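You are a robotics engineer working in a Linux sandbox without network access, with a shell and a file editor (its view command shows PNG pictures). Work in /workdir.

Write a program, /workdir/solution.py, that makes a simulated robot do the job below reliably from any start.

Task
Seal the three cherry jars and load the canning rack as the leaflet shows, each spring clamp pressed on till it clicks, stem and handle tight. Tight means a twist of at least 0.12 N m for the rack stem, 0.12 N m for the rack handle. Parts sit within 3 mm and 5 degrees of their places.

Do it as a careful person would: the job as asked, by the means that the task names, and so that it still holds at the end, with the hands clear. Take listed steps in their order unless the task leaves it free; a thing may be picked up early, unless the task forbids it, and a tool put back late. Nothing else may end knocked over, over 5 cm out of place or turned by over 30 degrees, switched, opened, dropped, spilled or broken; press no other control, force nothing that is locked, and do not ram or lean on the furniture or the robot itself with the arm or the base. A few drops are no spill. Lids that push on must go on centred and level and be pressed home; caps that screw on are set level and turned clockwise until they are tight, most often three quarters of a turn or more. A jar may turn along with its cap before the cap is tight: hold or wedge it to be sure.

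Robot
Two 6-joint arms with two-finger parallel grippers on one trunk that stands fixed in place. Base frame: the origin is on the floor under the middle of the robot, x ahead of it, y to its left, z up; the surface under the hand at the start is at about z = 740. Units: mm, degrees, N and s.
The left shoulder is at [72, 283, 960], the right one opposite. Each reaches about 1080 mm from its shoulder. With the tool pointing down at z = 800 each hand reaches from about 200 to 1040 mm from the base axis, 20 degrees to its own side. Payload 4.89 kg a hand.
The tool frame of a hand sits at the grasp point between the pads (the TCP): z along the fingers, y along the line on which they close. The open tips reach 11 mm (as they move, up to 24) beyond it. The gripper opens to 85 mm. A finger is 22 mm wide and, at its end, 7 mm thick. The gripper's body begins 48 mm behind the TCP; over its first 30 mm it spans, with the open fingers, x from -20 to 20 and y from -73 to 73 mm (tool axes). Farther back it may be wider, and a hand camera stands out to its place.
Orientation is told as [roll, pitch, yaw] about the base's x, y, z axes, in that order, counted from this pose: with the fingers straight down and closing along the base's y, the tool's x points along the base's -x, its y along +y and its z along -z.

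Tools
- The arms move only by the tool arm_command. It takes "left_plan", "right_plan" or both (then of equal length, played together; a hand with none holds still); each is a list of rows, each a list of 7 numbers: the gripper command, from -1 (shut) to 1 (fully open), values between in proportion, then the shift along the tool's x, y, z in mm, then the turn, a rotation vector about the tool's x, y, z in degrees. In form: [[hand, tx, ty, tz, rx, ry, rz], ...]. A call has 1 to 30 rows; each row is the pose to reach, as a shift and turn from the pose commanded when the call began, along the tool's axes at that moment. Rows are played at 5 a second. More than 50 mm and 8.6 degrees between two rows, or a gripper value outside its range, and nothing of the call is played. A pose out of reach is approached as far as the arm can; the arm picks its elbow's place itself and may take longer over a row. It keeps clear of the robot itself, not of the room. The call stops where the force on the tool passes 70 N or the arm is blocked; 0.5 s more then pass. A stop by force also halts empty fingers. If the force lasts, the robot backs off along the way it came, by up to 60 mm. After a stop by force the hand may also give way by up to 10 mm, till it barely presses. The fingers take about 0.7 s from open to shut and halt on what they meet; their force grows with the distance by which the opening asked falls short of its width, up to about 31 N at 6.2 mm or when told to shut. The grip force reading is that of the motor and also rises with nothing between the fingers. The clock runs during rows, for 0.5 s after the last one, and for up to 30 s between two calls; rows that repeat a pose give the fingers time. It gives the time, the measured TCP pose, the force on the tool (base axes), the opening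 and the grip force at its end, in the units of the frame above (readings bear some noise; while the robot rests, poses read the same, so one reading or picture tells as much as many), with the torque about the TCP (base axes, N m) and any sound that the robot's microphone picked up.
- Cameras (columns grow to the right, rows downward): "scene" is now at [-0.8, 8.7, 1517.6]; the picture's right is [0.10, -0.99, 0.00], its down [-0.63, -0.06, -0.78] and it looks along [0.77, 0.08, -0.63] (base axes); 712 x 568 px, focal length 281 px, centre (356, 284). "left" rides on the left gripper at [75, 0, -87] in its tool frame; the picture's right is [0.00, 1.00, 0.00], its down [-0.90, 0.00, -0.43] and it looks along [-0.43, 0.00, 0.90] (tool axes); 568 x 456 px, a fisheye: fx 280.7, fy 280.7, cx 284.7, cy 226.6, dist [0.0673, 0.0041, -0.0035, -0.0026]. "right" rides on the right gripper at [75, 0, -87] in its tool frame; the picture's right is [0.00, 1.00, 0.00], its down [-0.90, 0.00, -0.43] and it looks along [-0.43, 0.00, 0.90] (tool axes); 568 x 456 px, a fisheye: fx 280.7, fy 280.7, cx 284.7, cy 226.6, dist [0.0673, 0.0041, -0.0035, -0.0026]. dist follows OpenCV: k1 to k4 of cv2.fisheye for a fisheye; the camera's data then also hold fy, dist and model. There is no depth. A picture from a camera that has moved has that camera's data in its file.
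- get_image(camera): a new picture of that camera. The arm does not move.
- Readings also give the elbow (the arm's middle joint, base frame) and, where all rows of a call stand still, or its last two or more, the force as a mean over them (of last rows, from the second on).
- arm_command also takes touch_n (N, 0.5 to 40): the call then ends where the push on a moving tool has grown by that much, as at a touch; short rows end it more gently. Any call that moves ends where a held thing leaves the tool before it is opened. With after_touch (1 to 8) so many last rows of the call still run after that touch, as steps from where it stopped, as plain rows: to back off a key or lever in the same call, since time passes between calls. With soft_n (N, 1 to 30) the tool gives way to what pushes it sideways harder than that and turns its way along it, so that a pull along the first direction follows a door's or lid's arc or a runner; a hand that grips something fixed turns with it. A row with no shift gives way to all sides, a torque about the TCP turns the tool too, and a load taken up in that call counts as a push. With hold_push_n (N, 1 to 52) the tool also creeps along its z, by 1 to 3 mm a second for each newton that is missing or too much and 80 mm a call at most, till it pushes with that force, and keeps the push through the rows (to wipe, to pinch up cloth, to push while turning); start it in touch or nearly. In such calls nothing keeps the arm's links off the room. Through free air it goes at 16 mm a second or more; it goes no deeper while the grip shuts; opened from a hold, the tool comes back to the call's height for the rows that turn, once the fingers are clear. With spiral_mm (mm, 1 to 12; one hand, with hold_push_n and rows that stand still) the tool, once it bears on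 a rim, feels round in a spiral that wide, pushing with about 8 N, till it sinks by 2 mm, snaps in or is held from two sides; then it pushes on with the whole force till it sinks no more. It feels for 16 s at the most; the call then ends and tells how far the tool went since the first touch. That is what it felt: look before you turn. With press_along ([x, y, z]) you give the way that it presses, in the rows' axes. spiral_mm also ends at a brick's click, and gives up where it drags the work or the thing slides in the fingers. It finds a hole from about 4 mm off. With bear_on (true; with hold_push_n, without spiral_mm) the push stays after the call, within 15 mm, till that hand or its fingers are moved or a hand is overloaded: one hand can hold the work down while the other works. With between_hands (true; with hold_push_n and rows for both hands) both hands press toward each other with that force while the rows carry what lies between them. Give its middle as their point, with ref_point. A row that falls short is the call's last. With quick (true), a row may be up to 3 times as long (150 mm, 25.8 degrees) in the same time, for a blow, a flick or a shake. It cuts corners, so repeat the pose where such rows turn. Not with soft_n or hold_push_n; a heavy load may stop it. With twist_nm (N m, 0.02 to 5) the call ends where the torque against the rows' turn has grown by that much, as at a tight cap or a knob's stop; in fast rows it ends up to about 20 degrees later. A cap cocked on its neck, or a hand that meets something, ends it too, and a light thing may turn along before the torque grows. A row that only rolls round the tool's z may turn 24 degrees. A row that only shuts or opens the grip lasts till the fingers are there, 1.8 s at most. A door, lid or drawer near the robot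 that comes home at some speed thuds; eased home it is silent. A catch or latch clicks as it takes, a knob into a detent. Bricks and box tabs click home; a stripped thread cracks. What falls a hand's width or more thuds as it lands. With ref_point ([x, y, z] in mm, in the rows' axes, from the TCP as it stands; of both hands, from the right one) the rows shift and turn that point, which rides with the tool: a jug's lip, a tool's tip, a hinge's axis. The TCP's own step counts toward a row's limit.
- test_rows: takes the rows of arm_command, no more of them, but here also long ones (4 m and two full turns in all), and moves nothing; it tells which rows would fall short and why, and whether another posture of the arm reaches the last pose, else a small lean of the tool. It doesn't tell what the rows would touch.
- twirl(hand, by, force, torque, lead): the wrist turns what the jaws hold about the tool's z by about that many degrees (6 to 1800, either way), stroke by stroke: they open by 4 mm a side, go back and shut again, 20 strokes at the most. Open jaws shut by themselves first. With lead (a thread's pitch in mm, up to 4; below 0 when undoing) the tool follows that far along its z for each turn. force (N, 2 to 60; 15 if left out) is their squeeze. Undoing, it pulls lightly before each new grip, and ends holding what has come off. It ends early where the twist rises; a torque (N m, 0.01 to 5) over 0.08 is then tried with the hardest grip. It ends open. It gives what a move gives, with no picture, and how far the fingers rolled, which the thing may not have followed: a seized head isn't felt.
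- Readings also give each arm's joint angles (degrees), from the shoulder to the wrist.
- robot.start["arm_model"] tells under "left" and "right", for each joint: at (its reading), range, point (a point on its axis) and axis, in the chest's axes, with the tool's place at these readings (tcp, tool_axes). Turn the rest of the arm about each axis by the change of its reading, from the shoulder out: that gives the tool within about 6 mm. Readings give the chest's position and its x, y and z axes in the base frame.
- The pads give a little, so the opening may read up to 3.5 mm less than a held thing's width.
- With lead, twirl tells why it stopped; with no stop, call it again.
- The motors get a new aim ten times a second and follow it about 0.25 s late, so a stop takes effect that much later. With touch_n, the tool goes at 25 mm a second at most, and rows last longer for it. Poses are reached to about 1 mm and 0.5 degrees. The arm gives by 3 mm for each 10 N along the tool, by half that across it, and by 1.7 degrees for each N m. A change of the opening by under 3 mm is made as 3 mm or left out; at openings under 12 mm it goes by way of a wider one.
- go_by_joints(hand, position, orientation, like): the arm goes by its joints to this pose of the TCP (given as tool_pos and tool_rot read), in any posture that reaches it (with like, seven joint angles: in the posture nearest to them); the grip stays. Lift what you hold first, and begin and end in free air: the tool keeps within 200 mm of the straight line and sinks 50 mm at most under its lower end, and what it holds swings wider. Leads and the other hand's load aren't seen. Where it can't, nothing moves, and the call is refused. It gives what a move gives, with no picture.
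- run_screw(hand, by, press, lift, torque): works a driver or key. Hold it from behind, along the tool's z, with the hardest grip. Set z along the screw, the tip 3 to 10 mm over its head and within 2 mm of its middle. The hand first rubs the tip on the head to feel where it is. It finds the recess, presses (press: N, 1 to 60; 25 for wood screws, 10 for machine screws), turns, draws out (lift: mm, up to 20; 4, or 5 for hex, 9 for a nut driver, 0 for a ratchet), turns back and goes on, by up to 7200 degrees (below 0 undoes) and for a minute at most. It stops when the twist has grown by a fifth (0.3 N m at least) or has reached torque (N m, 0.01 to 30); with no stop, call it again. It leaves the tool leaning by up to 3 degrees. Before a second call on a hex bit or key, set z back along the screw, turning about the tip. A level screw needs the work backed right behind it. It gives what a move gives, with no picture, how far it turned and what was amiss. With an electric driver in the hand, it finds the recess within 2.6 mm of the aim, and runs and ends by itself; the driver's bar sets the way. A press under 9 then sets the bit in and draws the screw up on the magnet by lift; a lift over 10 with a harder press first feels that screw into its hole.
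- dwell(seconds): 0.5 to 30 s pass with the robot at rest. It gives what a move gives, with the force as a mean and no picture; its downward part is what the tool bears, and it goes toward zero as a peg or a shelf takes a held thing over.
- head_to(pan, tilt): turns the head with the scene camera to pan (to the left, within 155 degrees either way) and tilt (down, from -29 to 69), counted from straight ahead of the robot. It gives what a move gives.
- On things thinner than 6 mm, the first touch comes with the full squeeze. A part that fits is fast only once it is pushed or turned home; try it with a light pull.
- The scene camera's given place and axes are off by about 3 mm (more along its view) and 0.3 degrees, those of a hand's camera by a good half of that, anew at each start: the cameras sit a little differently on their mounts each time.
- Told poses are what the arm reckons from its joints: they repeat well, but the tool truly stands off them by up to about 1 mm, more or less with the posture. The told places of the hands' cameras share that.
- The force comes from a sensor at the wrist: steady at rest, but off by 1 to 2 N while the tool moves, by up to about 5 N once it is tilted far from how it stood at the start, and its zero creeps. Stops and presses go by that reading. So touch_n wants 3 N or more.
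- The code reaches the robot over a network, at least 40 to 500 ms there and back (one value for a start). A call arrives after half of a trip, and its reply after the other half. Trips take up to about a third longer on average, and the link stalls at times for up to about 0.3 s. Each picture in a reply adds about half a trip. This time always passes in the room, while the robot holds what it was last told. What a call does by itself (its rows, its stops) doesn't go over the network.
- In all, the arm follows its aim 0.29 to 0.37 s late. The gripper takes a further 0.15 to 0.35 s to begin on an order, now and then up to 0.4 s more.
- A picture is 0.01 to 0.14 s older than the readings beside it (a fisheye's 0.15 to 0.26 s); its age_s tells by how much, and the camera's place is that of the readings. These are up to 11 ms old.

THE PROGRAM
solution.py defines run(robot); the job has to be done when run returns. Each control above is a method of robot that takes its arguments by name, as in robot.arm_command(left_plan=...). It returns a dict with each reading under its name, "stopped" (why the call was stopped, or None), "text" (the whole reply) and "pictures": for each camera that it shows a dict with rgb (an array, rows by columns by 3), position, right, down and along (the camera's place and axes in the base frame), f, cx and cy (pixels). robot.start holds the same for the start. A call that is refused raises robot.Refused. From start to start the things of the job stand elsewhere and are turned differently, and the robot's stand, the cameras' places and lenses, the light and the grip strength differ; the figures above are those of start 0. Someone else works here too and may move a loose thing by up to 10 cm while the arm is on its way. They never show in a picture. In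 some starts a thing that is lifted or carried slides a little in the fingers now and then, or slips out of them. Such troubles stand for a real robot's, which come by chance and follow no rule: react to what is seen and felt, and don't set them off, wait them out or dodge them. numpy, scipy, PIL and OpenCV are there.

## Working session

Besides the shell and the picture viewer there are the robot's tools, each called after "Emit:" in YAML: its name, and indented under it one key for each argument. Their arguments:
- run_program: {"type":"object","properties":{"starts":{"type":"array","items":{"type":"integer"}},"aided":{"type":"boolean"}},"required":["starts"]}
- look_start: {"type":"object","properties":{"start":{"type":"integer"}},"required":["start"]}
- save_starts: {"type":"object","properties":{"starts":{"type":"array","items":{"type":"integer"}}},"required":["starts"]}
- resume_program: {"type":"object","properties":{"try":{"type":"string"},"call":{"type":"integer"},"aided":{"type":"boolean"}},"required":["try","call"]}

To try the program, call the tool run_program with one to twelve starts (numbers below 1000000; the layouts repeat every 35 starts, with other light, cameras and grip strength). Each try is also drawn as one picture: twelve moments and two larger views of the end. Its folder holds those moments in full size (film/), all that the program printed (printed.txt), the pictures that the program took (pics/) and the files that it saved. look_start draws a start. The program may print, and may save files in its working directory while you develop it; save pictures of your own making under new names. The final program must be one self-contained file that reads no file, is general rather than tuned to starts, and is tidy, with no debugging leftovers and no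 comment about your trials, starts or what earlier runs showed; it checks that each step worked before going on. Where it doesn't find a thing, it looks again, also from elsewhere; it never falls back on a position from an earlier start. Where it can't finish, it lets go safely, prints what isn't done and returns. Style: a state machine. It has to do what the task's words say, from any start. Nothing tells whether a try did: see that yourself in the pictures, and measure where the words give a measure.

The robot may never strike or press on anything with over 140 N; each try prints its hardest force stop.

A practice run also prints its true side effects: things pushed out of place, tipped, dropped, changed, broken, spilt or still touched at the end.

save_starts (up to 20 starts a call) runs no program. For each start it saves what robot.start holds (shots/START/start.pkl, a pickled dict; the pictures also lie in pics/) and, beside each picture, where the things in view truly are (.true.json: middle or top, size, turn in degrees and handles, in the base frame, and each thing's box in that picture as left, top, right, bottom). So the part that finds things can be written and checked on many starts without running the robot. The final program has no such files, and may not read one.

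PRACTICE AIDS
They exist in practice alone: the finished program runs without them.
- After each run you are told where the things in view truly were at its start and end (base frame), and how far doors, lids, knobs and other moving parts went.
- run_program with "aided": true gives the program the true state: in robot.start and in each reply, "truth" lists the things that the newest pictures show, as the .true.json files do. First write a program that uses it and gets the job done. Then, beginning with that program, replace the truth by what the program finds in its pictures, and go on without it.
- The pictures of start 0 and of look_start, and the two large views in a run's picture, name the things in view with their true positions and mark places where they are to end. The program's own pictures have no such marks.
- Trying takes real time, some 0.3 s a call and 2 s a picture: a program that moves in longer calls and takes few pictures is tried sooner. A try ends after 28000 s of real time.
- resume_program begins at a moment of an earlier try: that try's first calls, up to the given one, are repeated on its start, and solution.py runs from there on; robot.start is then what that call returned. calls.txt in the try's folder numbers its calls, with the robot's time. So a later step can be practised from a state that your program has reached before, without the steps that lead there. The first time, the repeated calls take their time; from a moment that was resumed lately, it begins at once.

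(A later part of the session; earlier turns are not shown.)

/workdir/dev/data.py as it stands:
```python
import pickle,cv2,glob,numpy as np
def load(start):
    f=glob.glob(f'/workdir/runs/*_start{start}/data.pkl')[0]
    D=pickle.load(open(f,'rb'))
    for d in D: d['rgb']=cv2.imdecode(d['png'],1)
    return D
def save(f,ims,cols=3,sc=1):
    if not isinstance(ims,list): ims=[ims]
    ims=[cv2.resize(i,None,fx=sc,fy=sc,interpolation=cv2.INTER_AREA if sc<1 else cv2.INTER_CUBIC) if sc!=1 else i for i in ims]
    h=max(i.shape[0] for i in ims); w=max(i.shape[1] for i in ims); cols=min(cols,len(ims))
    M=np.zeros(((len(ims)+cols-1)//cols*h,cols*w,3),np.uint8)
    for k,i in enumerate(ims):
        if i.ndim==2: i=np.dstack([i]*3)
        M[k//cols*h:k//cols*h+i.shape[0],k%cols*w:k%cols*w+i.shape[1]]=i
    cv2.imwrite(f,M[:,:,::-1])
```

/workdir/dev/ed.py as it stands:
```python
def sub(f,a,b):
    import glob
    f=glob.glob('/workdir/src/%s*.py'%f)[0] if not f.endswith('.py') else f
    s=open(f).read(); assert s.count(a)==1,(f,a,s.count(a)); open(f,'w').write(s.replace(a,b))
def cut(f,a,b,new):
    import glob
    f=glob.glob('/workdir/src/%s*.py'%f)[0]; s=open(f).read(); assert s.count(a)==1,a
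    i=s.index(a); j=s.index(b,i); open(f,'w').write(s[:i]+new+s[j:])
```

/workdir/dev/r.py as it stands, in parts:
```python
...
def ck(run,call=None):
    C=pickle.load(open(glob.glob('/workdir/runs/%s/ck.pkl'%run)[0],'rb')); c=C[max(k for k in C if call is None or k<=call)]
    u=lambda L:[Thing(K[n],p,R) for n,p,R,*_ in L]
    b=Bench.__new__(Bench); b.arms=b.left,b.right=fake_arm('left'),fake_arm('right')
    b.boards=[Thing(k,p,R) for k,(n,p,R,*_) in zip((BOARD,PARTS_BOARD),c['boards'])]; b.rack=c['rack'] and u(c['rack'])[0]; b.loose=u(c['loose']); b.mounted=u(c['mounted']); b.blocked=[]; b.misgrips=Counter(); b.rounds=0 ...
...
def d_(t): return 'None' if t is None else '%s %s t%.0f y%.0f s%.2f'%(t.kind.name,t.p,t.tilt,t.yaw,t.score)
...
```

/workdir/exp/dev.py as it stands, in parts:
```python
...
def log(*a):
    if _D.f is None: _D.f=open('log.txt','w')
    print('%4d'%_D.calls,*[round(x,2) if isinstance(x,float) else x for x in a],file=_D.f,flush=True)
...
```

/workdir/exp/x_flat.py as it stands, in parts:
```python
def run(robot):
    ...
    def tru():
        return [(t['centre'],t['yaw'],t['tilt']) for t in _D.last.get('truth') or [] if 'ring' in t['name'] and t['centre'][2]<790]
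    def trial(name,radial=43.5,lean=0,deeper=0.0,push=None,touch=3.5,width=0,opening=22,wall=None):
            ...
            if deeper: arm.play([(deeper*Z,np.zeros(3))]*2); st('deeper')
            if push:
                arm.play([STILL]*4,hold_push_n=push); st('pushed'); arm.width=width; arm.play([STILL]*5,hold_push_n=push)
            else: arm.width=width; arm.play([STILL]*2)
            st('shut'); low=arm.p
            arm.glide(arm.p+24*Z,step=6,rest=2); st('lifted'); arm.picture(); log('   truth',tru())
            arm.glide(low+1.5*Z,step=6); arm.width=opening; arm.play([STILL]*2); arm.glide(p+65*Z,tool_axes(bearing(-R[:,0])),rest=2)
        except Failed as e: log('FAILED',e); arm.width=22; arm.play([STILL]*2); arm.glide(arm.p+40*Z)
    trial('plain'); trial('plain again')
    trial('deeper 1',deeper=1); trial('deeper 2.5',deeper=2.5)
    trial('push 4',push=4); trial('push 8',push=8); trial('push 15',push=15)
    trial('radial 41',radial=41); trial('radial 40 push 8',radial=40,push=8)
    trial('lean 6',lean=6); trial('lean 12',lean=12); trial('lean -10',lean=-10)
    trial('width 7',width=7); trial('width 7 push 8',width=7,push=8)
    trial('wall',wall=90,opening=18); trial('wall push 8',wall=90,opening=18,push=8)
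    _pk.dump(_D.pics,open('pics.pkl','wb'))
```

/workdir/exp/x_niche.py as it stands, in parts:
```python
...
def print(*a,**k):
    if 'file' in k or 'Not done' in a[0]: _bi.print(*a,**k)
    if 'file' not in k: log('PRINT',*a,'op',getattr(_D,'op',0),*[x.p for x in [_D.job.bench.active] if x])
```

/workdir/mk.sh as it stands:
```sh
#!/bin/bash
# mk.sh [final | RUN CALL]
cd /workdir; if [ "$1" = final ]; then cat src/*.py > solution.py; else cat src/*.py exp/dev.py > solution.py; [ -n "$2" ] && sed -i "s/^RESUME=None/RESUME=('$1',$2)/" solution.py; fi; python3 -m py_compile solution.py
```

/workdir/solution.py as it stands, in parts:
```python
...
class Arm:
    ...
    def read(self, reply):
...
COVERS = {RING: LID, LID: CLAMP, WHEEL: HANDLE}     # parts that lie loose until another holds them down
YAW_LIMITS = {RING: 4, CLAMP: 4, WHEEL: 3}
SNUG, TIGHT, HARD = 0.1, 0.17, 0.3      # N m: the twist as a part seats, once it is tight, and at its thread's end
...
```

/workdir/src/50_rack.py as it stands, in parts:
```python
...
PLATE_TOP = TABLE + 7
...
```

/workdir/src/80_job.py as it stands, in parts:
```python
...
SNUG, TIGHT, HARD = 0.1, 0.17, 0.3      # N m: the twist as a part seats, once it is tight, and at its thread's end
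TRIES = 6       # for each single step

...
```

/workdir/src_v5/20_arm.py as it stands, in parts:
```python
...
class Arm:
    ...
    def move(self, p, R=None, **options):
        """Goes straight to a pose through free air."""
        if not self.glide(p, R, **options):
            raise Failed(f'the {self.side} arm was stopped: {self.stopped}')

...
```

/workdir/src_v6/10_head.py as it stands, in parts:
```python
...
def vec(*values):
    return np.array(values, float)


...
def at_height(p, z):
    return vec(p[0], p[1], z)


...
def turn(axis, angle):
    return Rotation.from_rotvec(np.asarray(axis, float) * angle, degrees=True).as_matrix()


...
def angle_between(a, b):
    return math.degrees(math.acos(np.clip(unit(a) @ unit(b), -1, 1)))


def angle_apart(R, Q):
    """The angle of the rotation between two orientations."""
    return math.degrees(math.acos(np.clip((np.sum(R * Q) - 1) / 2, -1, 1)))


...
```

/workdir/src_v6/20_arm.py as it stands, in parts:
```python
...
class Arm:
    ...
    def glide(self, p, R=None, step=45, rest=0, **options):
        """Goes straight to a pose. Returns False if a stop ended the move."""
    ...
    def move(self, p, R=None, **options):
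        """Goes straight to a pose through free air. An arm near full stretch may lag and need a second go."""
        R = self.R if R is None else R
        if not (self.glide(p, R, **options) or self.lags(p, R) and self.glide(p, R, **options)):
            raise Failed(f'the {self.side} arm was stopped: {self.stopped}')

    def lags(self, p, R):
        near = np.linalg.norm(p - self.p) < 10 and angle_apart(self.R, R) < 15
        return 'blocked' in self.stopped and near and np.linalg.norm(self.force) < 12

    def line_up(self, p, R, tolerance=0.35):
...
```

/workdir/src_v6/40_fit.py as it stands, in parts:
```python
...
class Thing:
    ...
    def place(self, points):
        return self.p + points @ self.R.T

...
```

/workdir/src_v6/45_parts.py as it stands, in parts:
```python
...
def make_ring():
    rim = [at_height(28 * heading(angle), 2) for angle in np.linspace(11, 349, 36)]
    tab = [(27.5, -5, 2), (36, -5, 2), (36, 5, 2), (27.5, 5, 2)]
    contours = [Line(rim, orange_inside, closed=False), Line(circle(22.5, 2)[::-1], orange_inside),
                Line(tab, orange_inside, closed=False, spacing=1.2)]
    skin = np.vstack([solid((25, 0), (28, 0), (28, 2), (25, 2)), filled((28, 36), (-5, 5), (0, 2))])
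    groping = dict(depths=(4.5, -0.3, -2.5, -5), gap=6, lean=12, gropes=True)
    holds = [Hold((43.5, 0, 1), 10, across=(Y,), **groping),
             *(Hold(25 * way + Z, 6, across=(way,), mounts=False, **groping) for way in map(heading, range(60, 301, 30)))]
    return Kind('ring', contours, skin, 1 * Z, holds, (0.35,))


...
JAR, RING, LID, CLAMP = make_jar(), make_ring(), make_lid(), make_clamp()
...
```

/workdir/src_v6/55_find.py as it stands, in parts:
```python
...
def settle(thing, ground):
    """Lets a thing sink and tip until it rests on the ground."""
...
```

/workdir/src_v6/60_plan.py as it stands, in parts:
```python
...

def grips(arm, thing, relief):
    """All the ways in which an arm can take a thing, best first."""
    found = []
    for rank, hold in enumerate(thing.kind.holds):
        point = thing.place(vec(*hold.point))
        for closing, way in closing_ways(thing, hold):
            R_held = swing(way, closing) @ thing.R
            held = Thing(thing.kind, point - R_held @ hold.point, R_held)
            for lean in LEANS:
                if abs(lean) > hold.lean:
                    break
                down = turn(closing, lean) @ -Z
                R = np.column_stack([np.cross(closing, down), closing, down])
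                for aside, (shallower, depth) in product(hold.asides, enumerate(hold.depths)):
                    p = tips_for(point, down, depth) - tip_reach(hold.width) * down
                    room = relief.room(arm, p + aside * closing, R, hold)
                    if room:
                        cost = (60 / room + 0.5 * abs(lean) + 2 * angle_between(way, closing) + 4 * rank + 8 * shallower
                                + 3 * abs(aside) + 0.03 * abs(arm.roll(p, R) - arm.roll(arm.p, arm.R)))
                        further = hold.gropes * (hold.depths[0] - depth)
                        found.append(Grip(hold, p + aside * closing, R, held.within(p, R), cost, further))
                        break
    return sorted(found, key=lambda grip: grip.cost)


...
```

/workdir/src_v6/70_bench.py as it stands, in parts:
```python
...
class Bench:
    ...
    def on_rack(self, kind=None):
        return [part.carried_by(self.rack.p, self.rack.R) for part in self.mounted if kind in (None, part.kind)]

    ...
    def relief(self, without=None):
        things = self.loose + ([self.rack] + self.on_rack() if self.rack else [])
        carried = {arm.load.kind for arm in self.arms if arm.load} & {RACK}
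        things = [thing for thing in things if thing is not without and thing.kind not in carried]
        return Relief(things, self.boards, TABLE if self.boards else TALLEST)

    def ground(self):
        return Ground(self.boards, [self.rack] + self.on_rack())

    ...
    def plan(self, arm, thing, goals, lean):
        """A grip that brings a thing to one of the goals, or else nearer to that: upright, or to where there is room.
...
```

```bash
cd /workdir; grep -v "push [0-9]* rows\|  touch \[\| seen " runs/036_start152/log.txt | cut -c6-125
```

```text
TRIAL plain
   truth [([570.0, 356.0, 741.0], 20.0, 0), ([756.0, -264.0, 755.0], 4.0, 90), ([918.0, -231.0, 755.0], 176.0, 90), ([87
    touch True dz -0.4 [606.2 368.4 763.8] F [ 0.1 -0.5 -0.1] op 21.6 grip 0.0 stopped in row 9 (left hand): the force o
    shut [606.2 368.3 765.5] F [-1.5 -0.4  4.8] op 0.0 grip 21.2 
  STOP stopped in row 4 (left hand): the held thing left the tool; the commanded pose i
    lifted [606.3 368.1 781.2] F [ 0.1 -0.7 -0.8] op 0.0 grip 24.9 stopped in row 4 (left hand): the held thing left 
   truth [([570.0, 356.0, 741.0], 20.0, 0), ([756.0, -264.0, 755.0], 4.0, 90), ([918.0, -231.0, 755.0], 176.0, 90), ([87
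TRIAL plain again
   truth [([570.0, 356.0, 741.0], 20.0, 0), ([756.0, -264.0, 755.0], 4.0, 90), ([918.0, -231.0, 755.0], 176.0, 90), ([87
    touch True dz -0.4 [606.2 367.8 763.8] F [ 0.5 -0.4  0.8] op 22.0 grip 0.1 stopped in row 8 (left hand): the force o
    shut [606.2 368.1 765.8] F [-1.8 -0.5  5.2] op 0.0 grip 20.9 
  STOP stopped in row 3 (left hand): the held thing left the tool; the commanded pose i
    lifted [606.  367.9 780.3] F [-0.3 -0.5 -0.3] op 0.0 grip 24.9 stopped in row 3 (left hand): the held thing left 
   truth [([570.0, 355.0, 741.0], 20.0, 0), ([756.0, -264.0, 755.0], 4.0, 90), ([918.0, -231.0, 755.0], 176.0, 90), ([87
TRIAL deeper 1
   truth [([570.0, 355.0, 741.0], 20.0, 0), ([756.0, -264.0, 755.0], 4.0, 90), ([918.0, -231.0, 755.0], 176.0, 90), ([87
    touch True dz -0.3 [606.9 367.9 763.9] F [ 0.  -0.6  0.1] op 22.0 grip 0.2 stopped in row 8 (left hand): the force o
    deeper [606.9 367.9 763.8] F [-0.2 -0.5  2.3] op 22.0 grip 0.0 
    shut [606.7 368.  765.6] F [-1.7 -0.2  8. ] op 0.0 grip 21.6 
  STOP stopped in row 4 (left hand): the held thing left the tool; the commanded pose i
    lifted [606.6 367.8 780.9] F [ 0.2 -0.2 -1.3] op 0.0 grip 24.9 stopped in row 4 (left hand): the held thing left 
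   truth [([571.0, 355.0, 741.0], 20.0, 0), ([756.0, -264.0, 755.0], 4.0, 90), ([918.0, -231.0, 755.0], 176.0, 90), ([87
TRIAL deeper 2.5
   truth [([571.0, 355.0, 741.0], 20.0, 0), ([756.0, -264.0, 755.0], 4.0, 90), ([918.0, -231.0, 755.0], 176.0, 90), ([87
    touch True dz -0.4 [606.7 367.4 763.8] F [-0.3 -0.6  0.2] op 22.0 grip 0.0 stopped in row 8 (left hand): the force o
    deeper [606.7 367.4 763.8] F [-1.4 -0.9  4.8] op 22.0 grip 0.0 
    shut [606.8 367.3 765.6] F [-2.7 -0.7 11.1] op 0.0 grip 20.8 
  STOP stopped in row 4 (left hand): the held thing left the tool; the commanded pose i
    lifted [606.5 367.1 780.9] F [ 0.2 -0.7 -1.2] op 0.0 grip 24.3 stopped in row 4 (left hand): the held thing left 
   truth [([571.0, 355.0, 741.0], 20.0, 0), ([756.0, -264.0, 755.0], 4.0, 90), ([918.0, -231.0, 755.0], 176.0, 90), ([87
TRIAL push 4
   truth [([571.0, 355.0, 741.0], 20.0, 0), ([756.0, -264.0, 755.0], 4.0, 90), ([918.0, -231.0, 755.0], 176.0, 90), ([87
    touch True dz -0.4 [607.5 367.  763.8] F [ 0.  -0.4  0.1] op 22.0 grip 0.1 stopped in row 9 (left hand): the force o
    pushed [607.5 367.  763.8] F [-1.1 -0.4  4.5] op 22.0 grip 0.0 
    shut [607.5 367.  765.6] F [-0.4 -0.3  3. ] op 0.0 grip 20.5 
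  STOP stopped in row 3 (left hand): the held thing left the tool; the commanded pose i
    lifted [607.8 367.2 779.3] F [-0.3 -0.4 -0.7] op 0.0 grip 25.1 stopped in row 3 (left hand): the held thing left 
   truth [([571.0, 355.0, 741.0], 19.0, 0), ([756.0, -264.0, 755.0], 4.0, 90), ([918.0, -231.0, 755.0], 176.0, 90), ([87
TRIAL push 8
   truth [([571.0, 355.0, 741.0], 19.0, 0), ([756.0, -264.0, 755.0], 4.0, 90), ([918.0, -231.0, 755.0], 176.0, 90), ([87
    touch True dz -0.4 [607.3 367.4 763.8] F [-0.6 -0.2  0.2] op 22.0 grip 0.1 stopped in row 10 (left hand): the force 
    pushed [607.3 367.4 763.8] F [-2.4 -0.7  7.1] op 22.0 grip 0.1 
    shut [607.2 366.9 765.7] F [-1.8 -3.5  9.2] op 0.0 grip 20.9 
  STOP stopped in row 3 (left hand): the held thing left the tool; the commanded pose i
    lifted [606.8 367.7 779. ] F [-0.4 -0.6 -1.2] op 0.0 grip 24.6 stopped in row 3 (left hand): the held thing left 
   truth [([571.0, 355.0, 741.0], 19.0, 0), ([756.0, -264.0, 755.0], 4.0, 90), ([918.0, -231.0, 755.0], 176.0, 90), ([87
TRIAL push 15
   truth [([571.0, 355.0, 741.0], 19.0, 0), ([756.0, -264.0, 755.0], 4.0, 90), ([918.0, -231.0, 755.0], 176.0, 90), ([87
    touch True dz -0.3 [607.6 366.8 763.9] F [-0.3 -0.7 -0.3] op 22.0 grip 0.0 stopped in row 9 (left hand): the force o
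    pushed [607.7 366.7 763.8] F [-4.2 -1.1 14.6] op 22.0 grip 0.7 
  STOP stopped in row 1 (left hand): the force on the tool passed its limit at 91 N (th
    shut [608.4 366.4 765.8] F [-4.4 -1.4  9.6] op 0.0 grip 0.1 stopped in row 1 (left hand): the force on the too
  STOP stopped in row 3 (left hand): the held thing left the tool; the commanded pose i
    lifted [608.3 366.2 780.2] F [-0.2 -0.5 -0.9] op 0.0 grip 0.1 stopped in row 3 (left hand): the held thing left 
   truth [([571.0, 355.0, 741.0], 19.0, 0), ([756.0, -264.0, 755.0], 4.0, 90), ([918.0, -231.0, 755.0], 176.0, 90), ([87
TRIAL radial 41
   truth [([571.0, 355.0, 741.0], 19.0, 0), ([756.0, -264.0, 755.0], 4.0, 90), ([918.0, -231.0, 755.0], 176.0, 90), ([87
    touch True dz -0.3 [605.6 365.7 763.9] F [-0.1 -0.9  0.2] op 22.0 grip 0.0 stopped in row 10 (left hand): the force 
    shut [605.6 365.8 765.5] F [-1.7 -1.2  4.4] op 0.0 grip 21.0 
  STOP stopped in row 3 (left hand): the held thing left the tool; the commanded pose i
    lifted [605.5 365.5 780.4] F [ 0.2 -0.4 -1.4] op 0.0 grip 25.2 stopped in row 3 (left hand): the held thing left 
   truth [([571.0, 355.0, 741.0], 18.0, 0), ([756.0, -264.0, 755.0], 4.0, 90), ([918.0, -231.0, 755.0], 176.0, 90), ([87
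TRIAL radial 40 push 8
   truth [([571.0, 355.0, 741.0], 18.0, 0), ([756.0, -264.0, 755.0], 4.0, 90), ([918.0, -231.0, 755.0], 176.0, 90), ([87
    touch True dz -0.6 [603.9 364.5 763.6] F [ 0.  -0.2  0.3] op 22.0 grip 0.1 stopped in row 8 (left hand): the force o
    pushed [604.3 364.5 763.6] F [-2.6  0.   7.3] op 22.0 grip 0.1 
    shut [604.7 364.5 765.6] F [-2.4 -0.6  7.6] op 0.0 grip 20.9 
  STOP stopped in row 4 (left hand): the held thing left the tool; the commanded pose i
    lifted [604.7 364.4 780.4] F [-0.6 -0.4 -0.5] op 0.0 grip 25.2 stopped in row 4 (left hand): the held thing left 
   truth [([571.0, 354.0, 741.0], 18.0, 0), ([756.0, -264.0, 755.0], 4.0, 90), ([918.0, -231.0, 755.0], 176.0, 90), ([87
TRIAL lean 6
   truth [([571.0, 354.0, 741.0], 18.0, 0), ([756.0, -264.0, 755.0], 4.0, 90), ([918.0, -231.0, 755.0], 176.0, 90), ([87
    touch True dz -0.2 [611.1 365.9 765. ] F [ 0.1 -0.5  0.7] op 22.0 grip 0.1 stopped in row 9 (left hand): the force o
    shut [611.1 365.9 765. ] F [-0.1  0.2 -0.1] op 0.0 grip 25.0 
  STOP stopped in row 3 (left hand): the held thing left the tool; the commanded pose i
    lifted [611.3 365.9 778.2] F [-0.2 -0.1 -0.7] op 0.0 grip 25.1 stopped in row 3 (left hand): the held thing left 
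   truth [([571.0, 354.0, 741.0], 19.0, 0), ([756.0, -264.0, 755.0], 4.0, 90), ([918.0, -231.0, 755.0], 176.0, 90), ([87
TRIAL lean 12
   truth [([571.0, 354.0, 741.0], 19.0, 0), ([756.0, -264.0, 755.0], 4.0, 90), ([918.0, -231.0, 755.0], 176.0, 90), ([87
    touch True dz -0.3 [612.8 367.3 765.6] F [-0.2 -0.5  0.9] op 22.0 grip 0.0 stopped in row 9 (left hand): the force o
    shut [612.8 367.3 765.6] F [ 0.1 -0.2 -0.1] op 0.0 grip 24.6 
    lifted [612.7 367.3 789.5] F [-0.6  0.  -0.4] op 0.0 grip 25.6 
   truth [([571.0, 354.0, 741.0], 19.0, 0), ([756.0, -264.0, 755.0], 4.0, 90), ([918.0, -231.0, 755.0], 176.0, 90), ([87
TRIAL lean -10
   truth [([571.0, 354.0, 741.0], 19.0, 0), ([756.0, -264.0, 755.0], 4.0, 90), ([918.0, -231.0, 755.0], 176.0, 90), ([87
    touch True dz -0.6 [604.3 364.5 765.1] F [ 0.1 -0.3 -0.7] op 22.0 grip 0.1 stopped in row 9 (left hand): the force o
    shut [604.3 364.6 765.4] F [-0.1 -0.4 -0.2] op 10.1 grip 31.2 
    lifted [603.8 364.5 789.2] F [ 0.  -0.8 -1.5] op 10.1 grip 31.3 
   truth [([571.0, 354.0, 765.0], 19.0, 0), ([756.0, -264.0, 755.0], 4.0, 90), ([918.0, -231.0, 755.0], 176.0, 90), ([87
TRIAL width 7
   truth [([571.0, 354.0, 741.0], 19.0, 0), ([756.0, -264.0, 755.0], 4.0, 90), ([918.0, -231.0, 755.0], 176.0, 90), ([87
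    touch True dz -0.2 [608.4 366.  764. ] F [-0.7 -0.6 -0.2] op 22.3 grip 0.1 stopped in row 8 (left hand): the force o
    shut [608.4 365.1 765.8] F [-0.8 -1.9  4.6] op 7.6 grip 0.0 
    lifted [607.9 365.  787.9] F [ 0.  -0.4 -1.4] op 7.9 grip 0.0 
   truth [([571.0, 355.0, 741.0], 19.0, 0), ([756.0, -264.0, 755.0], 4.0, 90), ([918.0, -231.0, 755.0], 176.0, 90), ([87
TRIAL width 7 push 8
   truth [([571.0, 355.0, 741.0], 19.0, 0), ([756.0, -264.0, 755.0], 4.0, 90), ([918.0, -231.0, 755.0], 176.0, 90), ([87
    touch True dz -0.4 [607.6 367.  763.8] F [-0.5 -0.7  0.2] op 22.0 grip 0.1 stopped in row 9 (left hand): the force o
    pushed [607.6 366.9 763.8] F [-2.6 -0.4  7.4] op 22.0 grip 0.1 
    shut [607.7 366.7 765.9] F [-2.   0.2  9.5] op 5.6 grip 3.0 
  STOP stopped in row 3 (left hand): the held thing left the tool; the commanded pose i
    lifted [607.2 366.5 778.8] F [-0.5 -0.6 -0.9] op 7.6 grip 0.0 stopped in row 3 (left hand): the held thing left 
   truth [([571.0, 355.0, 741.0], 19.0, 0), ([756.0, -264.0, 755.0], 4.0, 90), ([918.0, -231.0, 755.0], 176.0, 90), ([87
TRIAL wall
   truth [([571.0, 355.0, 741.0], 19.0, 0), ([756.0, -264.0, 755.0], 4.0, 90), ([918.0, -231.0, 755.0], 176.0, 90), ([87
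    touch True dz -0.2 [558.1 376.7 764. ] F [-0.2 -0.3  0.5] op 18.4 grip 0.1 stopped in row 8 (left hand): the force o
    shut [558.  377.  765.9] F [-1.8 -1.4  4.5] op 0.0 grip 20.6 
  STOP stopped in row 3 (left hand): the held thing left the tool; the commanded pose i
    lifted [558.2 376.7 780.8] F [-0.2 -0.3 -1.1] op 0.0 grip 25.4 stopped in row 3 (left hand): the held thing left 
   truth [([570.0, 356.0, 741.0], 17.0, 0), ([756.0, -264.0, 755.0], 4.0, 90), ([918.0, -231.0, 755.0], 176.0, 90), ([87
TRIAL wall push 8
   truth [([570.0, 356.0, 741.0], 17.0, 0), ([756.0, -264.0, 755.0], 4.0, 90), ([918.0, -231.0, 755.0], 176.0, 90), ([87
    touch True dz -0.3 [554.  375.9 763.9] F [-0.4 -0.7 -0.4] op 18.0 grip 0.1 stopped in row 9 (left hand): the force o
    pushed [554.  375.8 763.8] F [-1.8 -0.4  7.7] op 18.0 grip 0.2 
  STOP stopped in row 1 (left hand): the force on the tool passed its limit at 71 N (th
    shut [553.9 375.9 765.8] F [-1.6 -0.5  6.3] op 0.0 grip 20.9 stopped in row 1 (left hand): the force on the too
  STOP stopped in row 3 (left hand): the held thing left the tool; the commanded pose i
    lifted [553.7 375.9 779.5] F [-0.2 -1.2 -0.8] op 0.0 grip 24.0 stopped in row 3 (left hand): the held thing left 
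   truth [([567.0, 356.0, 741.0], 15.0, 0), ([756.0, -264.0, 755.0], 4.0, 90), ([918.0, -231.0, 755.0], 176.0, 90), ([87
```

```bash
cd /workdir
for f in runs/0{26,27,28,29,30,31,32}_*/log.txt; do awk -v f=$f '/seen.* ring/{s=$0} /GRASP ring/{g=$0;n=0;t=""} g&&/touch/{t=$0} g&&(/grasped/||/PRINT/){ if(t!="")print substr(f,6,13), substr(s,16,45),"|",substr(g,16,16),"|",substr(t,length(t)-10),"|",substr($0,6,60); g=""}' $f; done | cut -c1-170 | head -40
python3 - <<'E'
s=open('/workdir/exp/x_flat.py').read()
i=s.index("    trial('plain')"); j=s.index("    _pk.dump")
s=s[:i]+"""    for k in range(2):
        for lean in (-4,-7,-10,-14,-20):
            for radial in (41,43.5): trial('lean %d radial %.1f'%(lean,radial),lean=lean,radial=radial)
        trial('up .5',deeper=-0.5); trial('up .9',deeper=-0.9); trial('from 13',opening=13.5)
        trial('lean 10 radial 28',lean=10,radial=45-21.6+10) if 0 else 0
        trial('lean -10 up .5',lean=-10,deeper=-.5); trial('lean -10 radial 45',lean=-10,radial=45)
"""+s[j:]
s=s.replace("if 'ring' in t['name'] and","if 'rubber' in t['name'] and")
open('/workdir/exp/x_flat.py','w').write(s)
E
./mk.sh; cat exp/x_flat.py >> solution.py; python3 -m py_compile solution.py
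```

```text
026_start74/l ring [725.6 304.6 756. ] t0 y180 s0.63 |  hold 0 lean 0 c | ] short 3.4 | PRINT While laying the rings on: the fingers met something b
026_start74/l ring [825.6 304.7 756. ] t0 y-180 s0.64 |  hold 0 lean 0 c | ] short 3.4 | PRINT While laying the rings on: the fingers met something b
026_start74/l ring [925.8 304.4 756. ] t0 y180 s0.65 |  hold 0 lean 0 c | ] short 3.4 | PRINT While laying the rings on: the fingers met something b
026_start74/l ring [725.4 304.7 756. ] t0 y-180 s0.65 |  hold 0 lean 0 c | ] short 3.4 | PRINT While laying the rings on: the fingers met something b
026_start74/l  ring [825.8 304.8 756. ] t0 y-180 s0.62 |  hold 0 lean 0 c | ] short 3.2 | PRINT While laying the rings on: the fingers met something b
026_start74/l  ring [725.6 304.6 756. ] t0 y180 s0.71 |  hold 0 lean 0 c | ] short 3.3 | PRINT While laying the rings on: the fingers met something b
026_start74/l  ring [825.5 304.7 756. ] t0 y-180 s0.63 |  hold 0 lean 0 c | ] short 3.2 | PRINT While laying the rings on: the fingers met something b
026_start74/l  ring [725.6 304.8 756. ] t0 y-180 s0.65 |  hold 0 lean 0 c | ] short 3.1 | PRINT While laying the rings on: the fingers met something b
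026_start74/l  ring [825.7 304.7 756. ] t0 y-180 s0.60 |  hold 0 lean 0 c | ] short 3.4 | PRINT While laying the rings on: the fingers met something b
026_start74/l  ring [725.7 304.8 756. ] t0 y-180 s0.64 |  hold 0 lean 0 c | ] short 3.2 | PRINT While laying the rings on: the fingers met something b
026_start74/l  ring [825.7 304.7 756. ] t0 y-180 s0.66 |  hold 0 lean 0 c | ] short 3.3 | PRINT While laying the rings on: the fingers met something b
026_start75/l ring [975.4 404.7 756. ] t0 y180 s0.71 |  hold 0 lean 0 c | ] short 3.0 | PRINT While laying the rings on: the fingers met something b
026_start77/l ring [725.3 355.4 756. ] t0 y-180 s0.60 |  hold 0 lean 0 c | ] short 3.4 | PRINT While laying the rings on: the fingers met something b
026_start77/l ring [725.3 355.5 756. ] t0 y-180 s0.63 |  hold 0 lean 0 c | ] short 3.4 | PRINT While laying the rings on: the fingers met something b
026_start77/l  ring [714.8  63.1 740. ] t0 y6 s0.63 |  hold 0 lean 0 c | ] short 3.3 |  grasped op 9.9 err [-0.1  0.1 28.5]
026_start78/l ring [825.4 354.9 756. ] t0 y-180 s0.59 |  hold 0 lean 0 c | ] short 3.2 | PRINT While laying the rings on: the fingers met something b
026_start78/l  ring [729.7  64.9 740. ] t0 y-19 s0.70 |  hold 0 lean 0 c | ] short 3.7 |  grasped op 9.9 err [-0.3  0.2 29.2]
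027_start83/l  ring [633.8 158.9 753.9] t16 y44 s0.74 |  hold 0 lean 0 c | ] short 1.2 |  grasped op 10.4 err [-0.3  0.1 26.1]
027_start85/l  ring [675.3 454.9 756. ] t0 y-180 s0.63 |  hold 0 lean 0 c | ] short 3.0 |  grasped op 10.1 err [-0.8  0.2 30. ]
027_start85/l  ring [783.5 454.6 754.5] t1 y173 s0.66 |  hold 0 lean 6 c | ] short 2.1 | PRINT While laying the rings on: the fingers did not close o
027_start85/l  ring [645.9 106.2 744.8] t10 y-86 s0.74 |  hold 0 lean 0 c | ] short 2.7 |  grasped op 10.1 err [-0.2  0.1 27.8]
027_start88/l  ring [715.5  80.8 738.5] t1 y57 s0.75 |  hold 0 lean 0 c | ] short 4.2 |  grasped op 9.9 err [-0.4  0.3 27.2]
027_start89/l ring [725.8 355.6 756. ] t0 y-180 s0.68 |  hold 0 lean 0 c | ] short 2.4 |  grasped op 9.9 err [-1.  -0.  30.4]
027_start89/l ring [746.1  83.  740. ] t0 y40 s0.74 |  hold 0 lean 0 c | ] short 2.5 |  grasped op 9.9 err [-0.3  0.6 27.7]
028_start90/l ring [669.6 454.9 756. ] t0 y179 s0.70 |  hold 0 lean 0 c | ] short 3.2 |  grasped op 10.1 err [-0.7  0.1 29.7]
028_start90/l ring [769.8 453.3 756. ] t0 y179 s0.67 |  hold 0 lean 0 c | ] short 0.8 |  grasped op 10.1 err [-0.2 -0.1 30.4]
028_start90/l  ring [869.8 451.3 756. ] t0 y179 s0.65 |  hold 0 lean 0 c | ] short 3.3 |  grasped op 10.1 err [-0.7 -0.8 30.1]
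028_start92/l ring [675.4 454.8 756. ] t0 y-180 s0.70 |  hold 0 lean 0 c | ] short 3.3 |  grasped op 10.1 err [-0.9  0.3 29.7]
028_start92/l  ring [775.7 454.5 756. ] t0 y180 s0.61 |  hold 0 lean 0 c | ] short 3.6 |  grasped op 10.1 err [-0.6  0.1 30.1]
028_start93/l  ring [725.6 405.1 756. ] t0 y-180 s0.60 |  hold 0 lean 0 c | ] short 3.4 |  grasped op 10.0 err [-1.5 -0.  29.9]
029_start96/l  ring [873.7 430.8 756. ] t0 y180 s0.69 |  hold 0 lean 0 c | ] short 3.1 |  grasped op 9.9 err [-0.9 -0.5 30.4]
030_start98/l ring [497.7  52.3 744.7] t10 y106 s1.98 |  hold 0 lean 12  | ] short 0.2 | PRINT While laying the rings on: the fingers did not close o
030_start98/l ring [497.2  51.8 744.7] t10 y112 s2.01 |  hold 0 lean 6 c | ] short 1.2 |  grasped op 9.9 err [-0.1  0.5 26.5]
030_start98/l ring [534.5  62.6 743.9] t2 y-140 s1.37 |  hold 0 lean 12  | ] short 3.1 |  grasped op 9.9 err [-0.   0.2 26.2]
030_start98/l ring [567.5 352.  740. ] t0 y-80 s2.12 |  hold 0 lean 0 c | ] short 3.2 | PRINT While laying the rings on: the fingers did not close o
030_start98/l ring [589.1 417.1 740. ] t0 y-80 s2.09 |  hold 0 lean 0 c | ] short 3.3 |  grasped op 9.9 err [-0.1  0.2 28.6]
030_start98/l ring [568.  354.5 740. ] t0 y49 s2.08 |  hold 0 lean 0 c | ] short 3.4 |  grasped op 9.9 err [ 0.  -0.4 28.8]
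032_start138/ ring [825.7 304.4 756. ] t0 y180 s1.85 |  hold 0 lean 0 c | ] short 3.4 |  grasped op 9.9 err [ 0.   0.1 28.4]
032_start139/ ring [725.4 355.  756. ] t0 y180 s1.89 |  hold 0 lean 0 c | ] short 3.3 |  grasped op 10.0 err [-1.  -0.2 29.8]
032_start139/  ring [769.2 217.2 748.4] t20 y155 s1.67 |  hold 0 lean 0 c | ] short 1.7 |  grasped op 10.0 err [ 0.1 -0.5 26.8]
```

Emit:
resume_program:
  try: "033_start152"
  call: 540
  aided: true

```text
start 152: the program ran to its end; ended at 1478 s after 339 calls; force stops 0; side effects: none; picture: runs/037_start152/film.png
truly, at the start (base frame, mm): canning rack middle [844.0, 69.0, 752.0], turned -94.0 degrees; cherry jar middle [708.0, 479.0, 785.0], turned 78.0 degrees; rubber ring middle [721.0, 355.0, 757.0], turned 180.0 degrees; glass lid middle [725.0, 267.0, 753.0], turned -90.0 degrees; cherry jar middle [825.0, 440.0, 785.0], turned -90.0 degrees; rubber ring middle [821.0, 355.0, 757.0], turned 180.0 degrees; glass lid middle [825.0, 267.0, 753.0], turned -90.0 degrees; cherry jar middle [951.0, 448.0, 785.0], turned 58.0 degrees; rubber ring middle [921.0, 355.0, 757.0], turned 180.0 degrees; glass lid middle [925.0, 267.0, 753.0], turned -90.0 degrees; retainer wheel middle [726.0, -357.0, 754.0], turned -81.0 degrees; spring clamp middle [756.0, -264.0, 755.0], turned 4.0 degrees; spring clamp middle [918.0, -231.0, 755.0], turned 176.0 degrees; spring clamp middle [872.0, -109.0, 755.0], turned -57.0 degrees; rack stem middle [923.0, -154.0, 802.0], turned -92.0 degrees; rack handle middle [916.0, -354.0, 764.0], turned -82.0 degrees
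truly, at the end (base frame, mm): canning rack middle [604.0, 65.0, 752.0], turned -148.0 degrees; cherry jar middle [576.0, 111.0, 784.0], turned 41.0 degrees; rubber ring middle [573.0, 355.0, 741.0], turned 18.0 degrees; glass lid middle [725.0, 262.0, 753.0], turned -89.0 degrees; cherry jar middle [578.0, 17.0, 784.0], turned -133.0 degrees; rubber ring middle [574.0, 114.0, 814.0], turned 122.0 degrees; glass lid middle [825.0, 264.0, 753.0], turned -89.0 degrees; cherry jar middle [658.0, 66.0, 784.0], turned 10.0 degrees; rubber ring middle [576.0, 14.0, 814.0], turned -118.0 degrees; glass lid middle [925.0, 266.0, 753.0], turned -89.0 degrees; retainer wheel middle [726.0, -357.0, 754.0], turned -81.0 degrees; spring clamp middle [756.0, -264.0, 755.0], turned 4.0 degrees; spring clamp middle [918.0, -231.0, 755.0], turned 176.0 degrees; spring clamp middle [872.0, -109.0, 755.0], turned -57.0 degrees; rack stem middle [604.0, 65.0, 806.0], turned -109.0 degrees; rack handle middle [916.0, -354.0, 764.0], turned -82.0 degrees
```

```bash
cd /workdir; cat > flat.sh <<'E'
awk '/TRIAL/{if(n)print n,"|",t,"|",s,"|",l,"|",tr; n=substr($0,12);t=s=l=""} / touch (True|False)/{t=$3" dz "$5} / shut /{s=$0; sub(/.* shut /,"",s); sub(/stopped.*/,"",s)} / lifted /{l=$0; sub(/.* op /,"op ",l); sub(/grip.*/,"",l)} /truth/{tr=$0; sub(/.*truth/,"",tr)} /FAILED/{t=t" FAILED"} END{print n,"|",t,"|",s,"|",l,"|",tr}' runs/$1/log.txt
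E
bash flat.sh 037_start152
```

```text
lean -4 radial 41.0 | True dz -0.4 | [602.5 367.  766.5] F [-1.6 -0.8  4.6] op 0.0 grip 21.1  | op 0.0  |  [([570.0, 356.0, 741.0], 20.0, 0)]
lean -4 radial 43.5 | True dz -0.2 | [605.2 367.4 766.5] F [-1.7 -0.8  4.7] op 0.0 grip 21.2  | op 0.0  |  [([570.0, 355.0, 741.0], 20.0, 0)]
lean -7 radial 41.0 | True dz -0.2 | [602.1 366.2 765.3] F [-0.4 -0.6  0.4] op 10.1 grip 31.3  | op 10.1  |  [([570.0, 355.0, 765.0], 20.0, 0)]
lean -7 radial 43.5 | True dz -0.5 | [603.4 367.1 765.1] F [-0.4 -0.4  0.1] op 10.1 grip 30.8  | op 10.1  |  [([570.0, 355.0, 764.0], 20.0, 0)]
lean -10 radial 41.0 | True dz -0.5 | [600.6 366.  765.5] F [-0.3 -0.1 -0.2] op 10.1 grip 30.9  | op 10.1  |  [([571.0, 356.0, 765.0], 20.0, 0)]
lean -10 radial 43.5 | True dz -0.4 | [603.6 366.6 765.7] F [-0.1 -1.5  0.3] op 10.1 grip 31.2  | op 10.1  |  [([571.0, 356.0, 765.0], 19.0, 0)]
lean -14 radial 41.0 | True dz -0.2 | [600.7 365.2 766.2] F [-0.3 -0.5  0. ] op 10.1 grip 31.3  | op 10.1  |  [([572.0, 356.0, 765.0], 19.0, 0)]
lean -14 radial 43.5 | True dz -0.5 | [602.9 366.  765.8] F [ 0.3 -1.2  0.2] op 10.1 grip 31.2  | op 10.1  |  [([572.0, 356.0, 765.0], 19.0, 0)]
lean -20 radial 41.0 | True dz -0.5 | [597.6 364.  766.2] F [-0.2 -1.2 -0.6] op 10.1 grip 30.4  | op 10.1  |  [([571.0, 356.0, 765.0], 19.0, 0)]
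lean -20 radial 43.5 | True dz -0.5 | [599.8 364.6 766.3] F [-0.2 -1.1 -0.6] op 10.1 grip 30.6  | op 10.1  |  [([572.0, 356.0, 765.0], 19.0, 0)]
up .5 | True dz -0.2 | [608.2 368.1 765.7] F [-1.5 -0.6  3.9] op 0.0 grip 21.0  | op 0.0  |  [([572.0, 356.0, 741.0], 19.0, 0)]
up .9 | True dz -0.5 | [608.6 367.8 765.8] F [-0.6 -0.3  2.8] op 0.0 grip 20.7  | op 0.0  |  [([572.0, 356.0, 741.0], 19.0, 0)]
from 13 | True dz -0.1 | [608.3 367.5 765.8] F [-1.7 -0.5  3.8] op 0.0 grip 21.3  | op 0.0  |  [([572.0, 356.0, 741.0], 19.0, 0)]
lean -10 up .5 | True dz -0.4 | [604.3 366.6 765.6] F [-0.7 -0.7 -0.4] op 10.1 grip 30.7  | op 10.1  |  [([573.0, 356.0, 765.0], 19.0, 0)]
lean -10 radial 45 | True dz -0.6 | [606.1 367.6 765.4] F [-0.1 -1.5  0. ] op 10.1 grip 30.9  | op 10.1  |  [([572.0, 356.0, 765.0], 19.0, 0)]
lean -4 radial 41.0 | True dz -0.4 | [604.5 366.9 766.3] F [-1.7 -1.1  4.7] op 0.0 grip 20.3  | op 0.0  |  [([572.0, 356.0, 741.0], 19.0, 0)]
lean -4 radial 43.5 | True dz -0.5 | [607.  367.4 766.4] F [-1.6 -0.9  4.6] op 0.0 grip 21.4  | op 0.0  |  [([572.0, 356.0, 741.0], 19.0, 0)]
lean -7 radial 41.0 | True dz -0.4 | [603.5 365.6 765.1] F [-0.4 -0.6  0. ] op 10.1 grip 30.5  | op 10.1  |  [([572.0, 355.0, 765.0], 19.0, 0)]
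lean -7 radial 43.5 | True dz -0.3 | [606.4 365.8 765.3] F [-1.2 -1.6 -0.2] op 10.1 grip 31.0  | op 10.1  |  [([572.0, 355.0, 765.0], 18.0, 0)]
lean -10 radial 41.0 | True dz -0.4 | [603.  364.6 765.5] F [-0.8 -0.9  0. ] op 10.1 grip 30.5  | op 10.1  |  [([572.0, 355.0, 764.0], 18.0, 0)]
lean -10 radial 43.5 | True dz -0.3 | [606.6 365.2 765.7] F [-0.1  0.1  0.1] op 10.1 grip 31.0  | op 10.1  |  [([573.0, 355.0, 765.0], 18.0, 0)]
lean -14 radial 41.0 | True dz -0.4 | [602.4 363.4 766. ] F [ 0.  -1.3 -0.4] op 10.1 grip 31.1  | op 10.1  |  [([574.0, 355.0, 765.0], 18.0, 0)]
lean -14 radial 43.5 | True dz -0.3 | [604.9 363.8 766. ] F [-0.1 -1.3 -0.2] op 10.1 grip 31.4  | op 10.1  |  [([573.0, 354.0, 765.0], 18.0, 0)]
lean -20 radial 41.0 | True dz -0.4 | [599.5 362.2 766.3] F [ 0.1 -0.8 -0.8] op 10.1 grip 31.1  | op 10.1  |  [([574.0, 354.0, 765.0], 18.0, 0)]
lean -20 radial 43.5 | True dz -0.3 | [602.1 363.3 766.4] F [-0.1 -1.2 -0.4] op 10.1 grip 30.9  | op 10.1  |  [([573.0, 355.0, 765.0], 18.0, 0)]
up .5 | True dz -0.6 | [610.  366.4 765.6] F [-1.2 -1.1  4.4] op 0.0 grip 21.1  | op 0.0  |  [([573.0, 355.0, 741.0], 18.0, 0)]
up .9 | True dz -0.4 | [609.4 365.9 765.8] F [-1.2 -0.8  2.3] op 0.0 grip 20.5  | op 0.0  |  [([573.0, 355.0, 741.0], 18.0, 0)]
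from 13 | True dz -0.2 | [610.4 365.9 765.7] F [-0.7 -1.2  4.1] op 0.0 grip 21.4  | op 0.0  |  [([573.0, 355.0, 741.0], 18.0, 0)]
lean -10 up .5 | True dz -0.6 | [606.1 364.4 765.4] F [-0.4 -1.6 -0.5] op 10.1 grip 30.8  | op 10.1  |  [([573.0, 355.0, 766.0], 18.0, 0)]
lean -10 radial 45 | True dz -0.4 | [607.4 365.  765.6] F [-0.4 -1.5 -0.2] op 10.1 grip 30.9  | op 10.1  |  [([573.0, 355.0, 765.0], 18.0, 0)]
```

```bash
cd /workdir/dev; python3 - <<'E'
from ed import *
sub('45',"gap=6, lean=12, gropes=True)","gap=6, lean=20, gropes=True)")
sub('60',"""                for aside, (shallower, depth) in product(hold.asides, enumerate(hold.depths)):
""","""                depths = hold.depths[:1] if hold.gropes and rides_up(held, point, R) else hold.depths
                for aside, (shallower, depth) in product(hold.asides, enumerate(depths)):
""")
sub('60',"""def grips(arm, thing, relief):
""",'''def rides_up(thing, point, R):
    """Whether fingers at the level of a thin part would ride up over it, as they do unless a corner of each leads."""
    along_pads = np.cross(R[:, 1], thing.R[:, 2])
    slant = R[:, 2] @ along_pads
    return abs(slant) < 0.15 or slant * (point - thing.middle) @ along_pads < -1


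def grips(arm, thing, relief):
''')
sub('20',"""        if not (self.glide(p, R, **options) or self.lags(p, R) and self.glide(p, R, **options)):
""","""        if not (self.glide(p, R, **options) or self.may_go_on(p, R) and self.glide(p, R, **options)):
""")
sub('20','''Goes straight to a pose through free air. An arm near full stretch may lag and need a second go."""''','''Goes straight to a pose through free air."""''')
sub('20','''    def lags(self, p, R):
        near = np.linalg.norm(p - self.p) < 10 and angle_apart(self.R, R) < 15
        return 'blocked' in self.stopped and near and np.linalg.norm(self.force) < 12
''','''    def may_go_on(self, p, R):
        """Whether a stop was harmless: the arm lagged near full stretch, or empty fingers left what they had touched."""
        lags = 'blocked' in self.stopped and np.linalg.norm(p - self.p) < 10 and angle_apart(self.R, R) < 15
        return (lags or 'left the tool' in self.stopped) and np.linalg.norm(self.force) < 12
''')
sub('80',"TRIES = 6 ","TRIES = 8 ")
E
cat > t53.py <<'E'
exec(open('r.py').read())
b=ck('032_start140',400); a=b.left; b.loose=[t for t in b.loose if t.kind is not RING]
print([m.kind.name for m in b.mounted])
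goal=[Thing(RING,at_height(b.on_rack(JAR)[k].p,PLATE_TOP+66),b.rack.R@turn(Z,120*k)) for k in range(3)]
bd=b.boards[0]
cases=[Thing(RING,vec(570,355,740),turn(Z,y)) for y in range(0,360,60)]+[Thing(RING,vec(570,355,742),turn(Z,40)@turn(X,180)),Thing(RING,bd.place(vec(0,0,16)),turn(Z,180))]
cases+=[settle(Thing(RING,bd.place(vec(-100+dx,dy,20)),turn(Z,y)),b.ground()) for dx,dy,y in((0,17,180),(0,22,140),(3,-25,90),(0,25,-90),(10,0,180))]
for t in cases:
    b.loose.append(t); out=[]
    for g in goal:
        try:
            gr,up=b.plan(a,t,[g],21); out.append('h%d lean %.0f rel %.0f further %.1f %s'%(RING.holds.index(gr.hold),angle_between(gr.R[:,2],-Z),math.degrees(math.asin(gr.R[:,2]@t.R[:,0])),gr.further,'' if up is None else 'ASIDE'))
        except Failed as e: out.append('FAIL')
    b.loose.pop(); print(d_(t),out)
t=cases[0]; print([(RING.holds.index(g.hold),round(angle_between(g.R[:,2],-Z)),round(g.cost)) for g in grips(a,t,b.relief())][:14])
E
python3 t53.py; cd ..; grep -h "confirm.* ring\|review.* ring" runs/032_*/log.txt | sed 's/.*ring //; s/ seated.*dyaw//; s/rack.*//' | tr '\n' ','; echo; grep -h "confirm.* wheel\|review.* wheel" runs/032_*/log.txt | sed 's/.*wheel //; s/ seated.*dyaw//; s/rack.*//' | tr '\n' ','
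```

```text
['stem', 'jar', 'jar', 'jar', 'ring']
ring [570. 355. 740.] t0 y0 s0.00 ['h0 lean 12 rel 12 further 4.8 ASIDE', 'h0 lean 12 rel 12 further 4.8 ', 'h0 lean 12 rel 12 further 4.8 ']
ring [570. 355. 740.] t0 y60 s0.00 ['h0 lean 12 rel 12 further 4.8 ASIDE', 'h0 lean 12 rel 12 further 4.8 ', 'h0 lean 12 rel 12 further 4.8 ']
ring [570. 355. 740.] t0 y120 s0.00 ['h0 lean 12 rel 12 further 4.8 ASIDE', 'h0 lean 12 rel 12 further 4.8 ', 'h0 lean 12 rel 12 further 4.8 ']
ring [570. 355. 740.] t0 y180 s0.00 ['h0 lean 12 rel 12 further 4.8 ASIDE', 'h0 lean 12 rel 12 further 4.8 ', 'h0 lean 12 rel 12 further 4.8 ']
ring [570. 355. 740.] t0 y-120 s0.00 ['h0 lean 12 rel 12 further 4.8 ASIDE', 'h0 lean 12 rel 12 further 4.8 ', 'h0 lean 12 rel 12 further 4.8 ']
ring [570. 355. 740.] t0 y-60 s0.00 ['h0 lean 12 rel 12 further 4.8 ASIDE', 'h0 lean 12 rel 12 further 4.8 ', 'h0 lean 12 rel 12 further 4.8 ']
ring [570. 355. 742.] t180 y40 s0.00 ['FAIL', 'FAIL', 'FAIL']
ring [875.5 306.6 755.9] t0 y180 s0.00 ['h1 lean 12 rel 10 further 4.8 ASIDE', 'h0 lean 0 rel 0 further 0.0 ', 'h0 lean 0 rel 0 further 0.0 ']
ring [775.6 323.7 755.3] t15 y-180 s0.00 ['h6 lean 0 rel 1 further 9.5 ASIDE', 'h0 lean 0 rel 1 further 0.0 ', 'h0 lean 0 rel 1 further 0.0 ']
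ring [775.6 328.7 754.6] t14 y141 s0.00 ['h2 lean 20 rel -11 further 4.8 ASIDE', 'h0 lean 0 rel 9 further 4.8 ', 'h0 lean 0 rel 9 further 4.8 ']
ring [778.5 282.1 753.9] t12 y90 s0.00 ['h1 lean 20 rel 5 further 4.8 ASIDE', 'h0 lean 0 rel -12 further 0.0 ', 'h0 lean 0 rel -12 further 0.0 ']
ring [775.6 331.7 754. ] t12 y-90 s0.00 ['h1 lean 20 rel 5 further 4.8 ASIDE', 'h0 lean 0 rel -12 further 0.0 ', 'h0 lean 0 rel -12 further 0.0 ']
ring [785.4 306.9 752.6] t9 y180 s0.00 ['h0 lean 20 rel 11 further 4.8 ', 'h0 lean 6 rel -15 further 0.0 ', 'h0 lean 6 rel -15 further 0.0 ']
[(0, 12, 23), (0, 20, 27), (1, 12, 28), (1, 12, 28), (1, 12, 29), (1, 12, 29), (2, 12, 31), (2, 12, 31), (1, 20, 32), (1, 20, 32), (1, 20, 32), (1, 20, 33), (2, 12, 33), (3, 12, 34)]
OK -1 ,OK -1 ,OK -0 ,OK 0 ,OK -0 ,OK 0 ,OK -0 ,OK 0 ,OK -0 ,OK 0 ,OK -0 ,OK 1 ,OK -1 ,OK -0 ,OK 0 ,OK -0 ,OK 1 ,OK 0 ,OK -1 ,OK -1 ,OK -1 ,OK 1 ,OK 0 ,OK 1 ,OK 0 ,OK 0 ,OK -1 ,OK -1 ,OK 0 ,OK 1 ,OK -0 ,OK 0 ,OK 1 ,BAD 13 ,OK -1 ,OK -1 ,OK 0 ,OK 1 ,OK 0 ,OK -0 ,OK 0 ,OK -0 ,
OK 0 ,OK 0 ,OK 1 ,BAD 7 ,OK -2 ,BAD -7 ,OK -3 ,OK 0 ,OK 0 ,BAD 6 ,OK 0 ,BAD 7 ,OK 2 ,OK 4 ,OK -0 ,OK -1 ,
```

```bash
cd /workdir/dev; python3 - <<'E'
from ed import *
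sub('80',"YAW_LIMITS = {RING: 4,","YAW_LIMITS = {RING: 3,")
E
cd ..; awk 'length>125' src/*.py; cp -r src src_v7; ./mk.sh; python3 -m pyflakes solution.py 2>/dev/null | head
```

```text
(no output)
```

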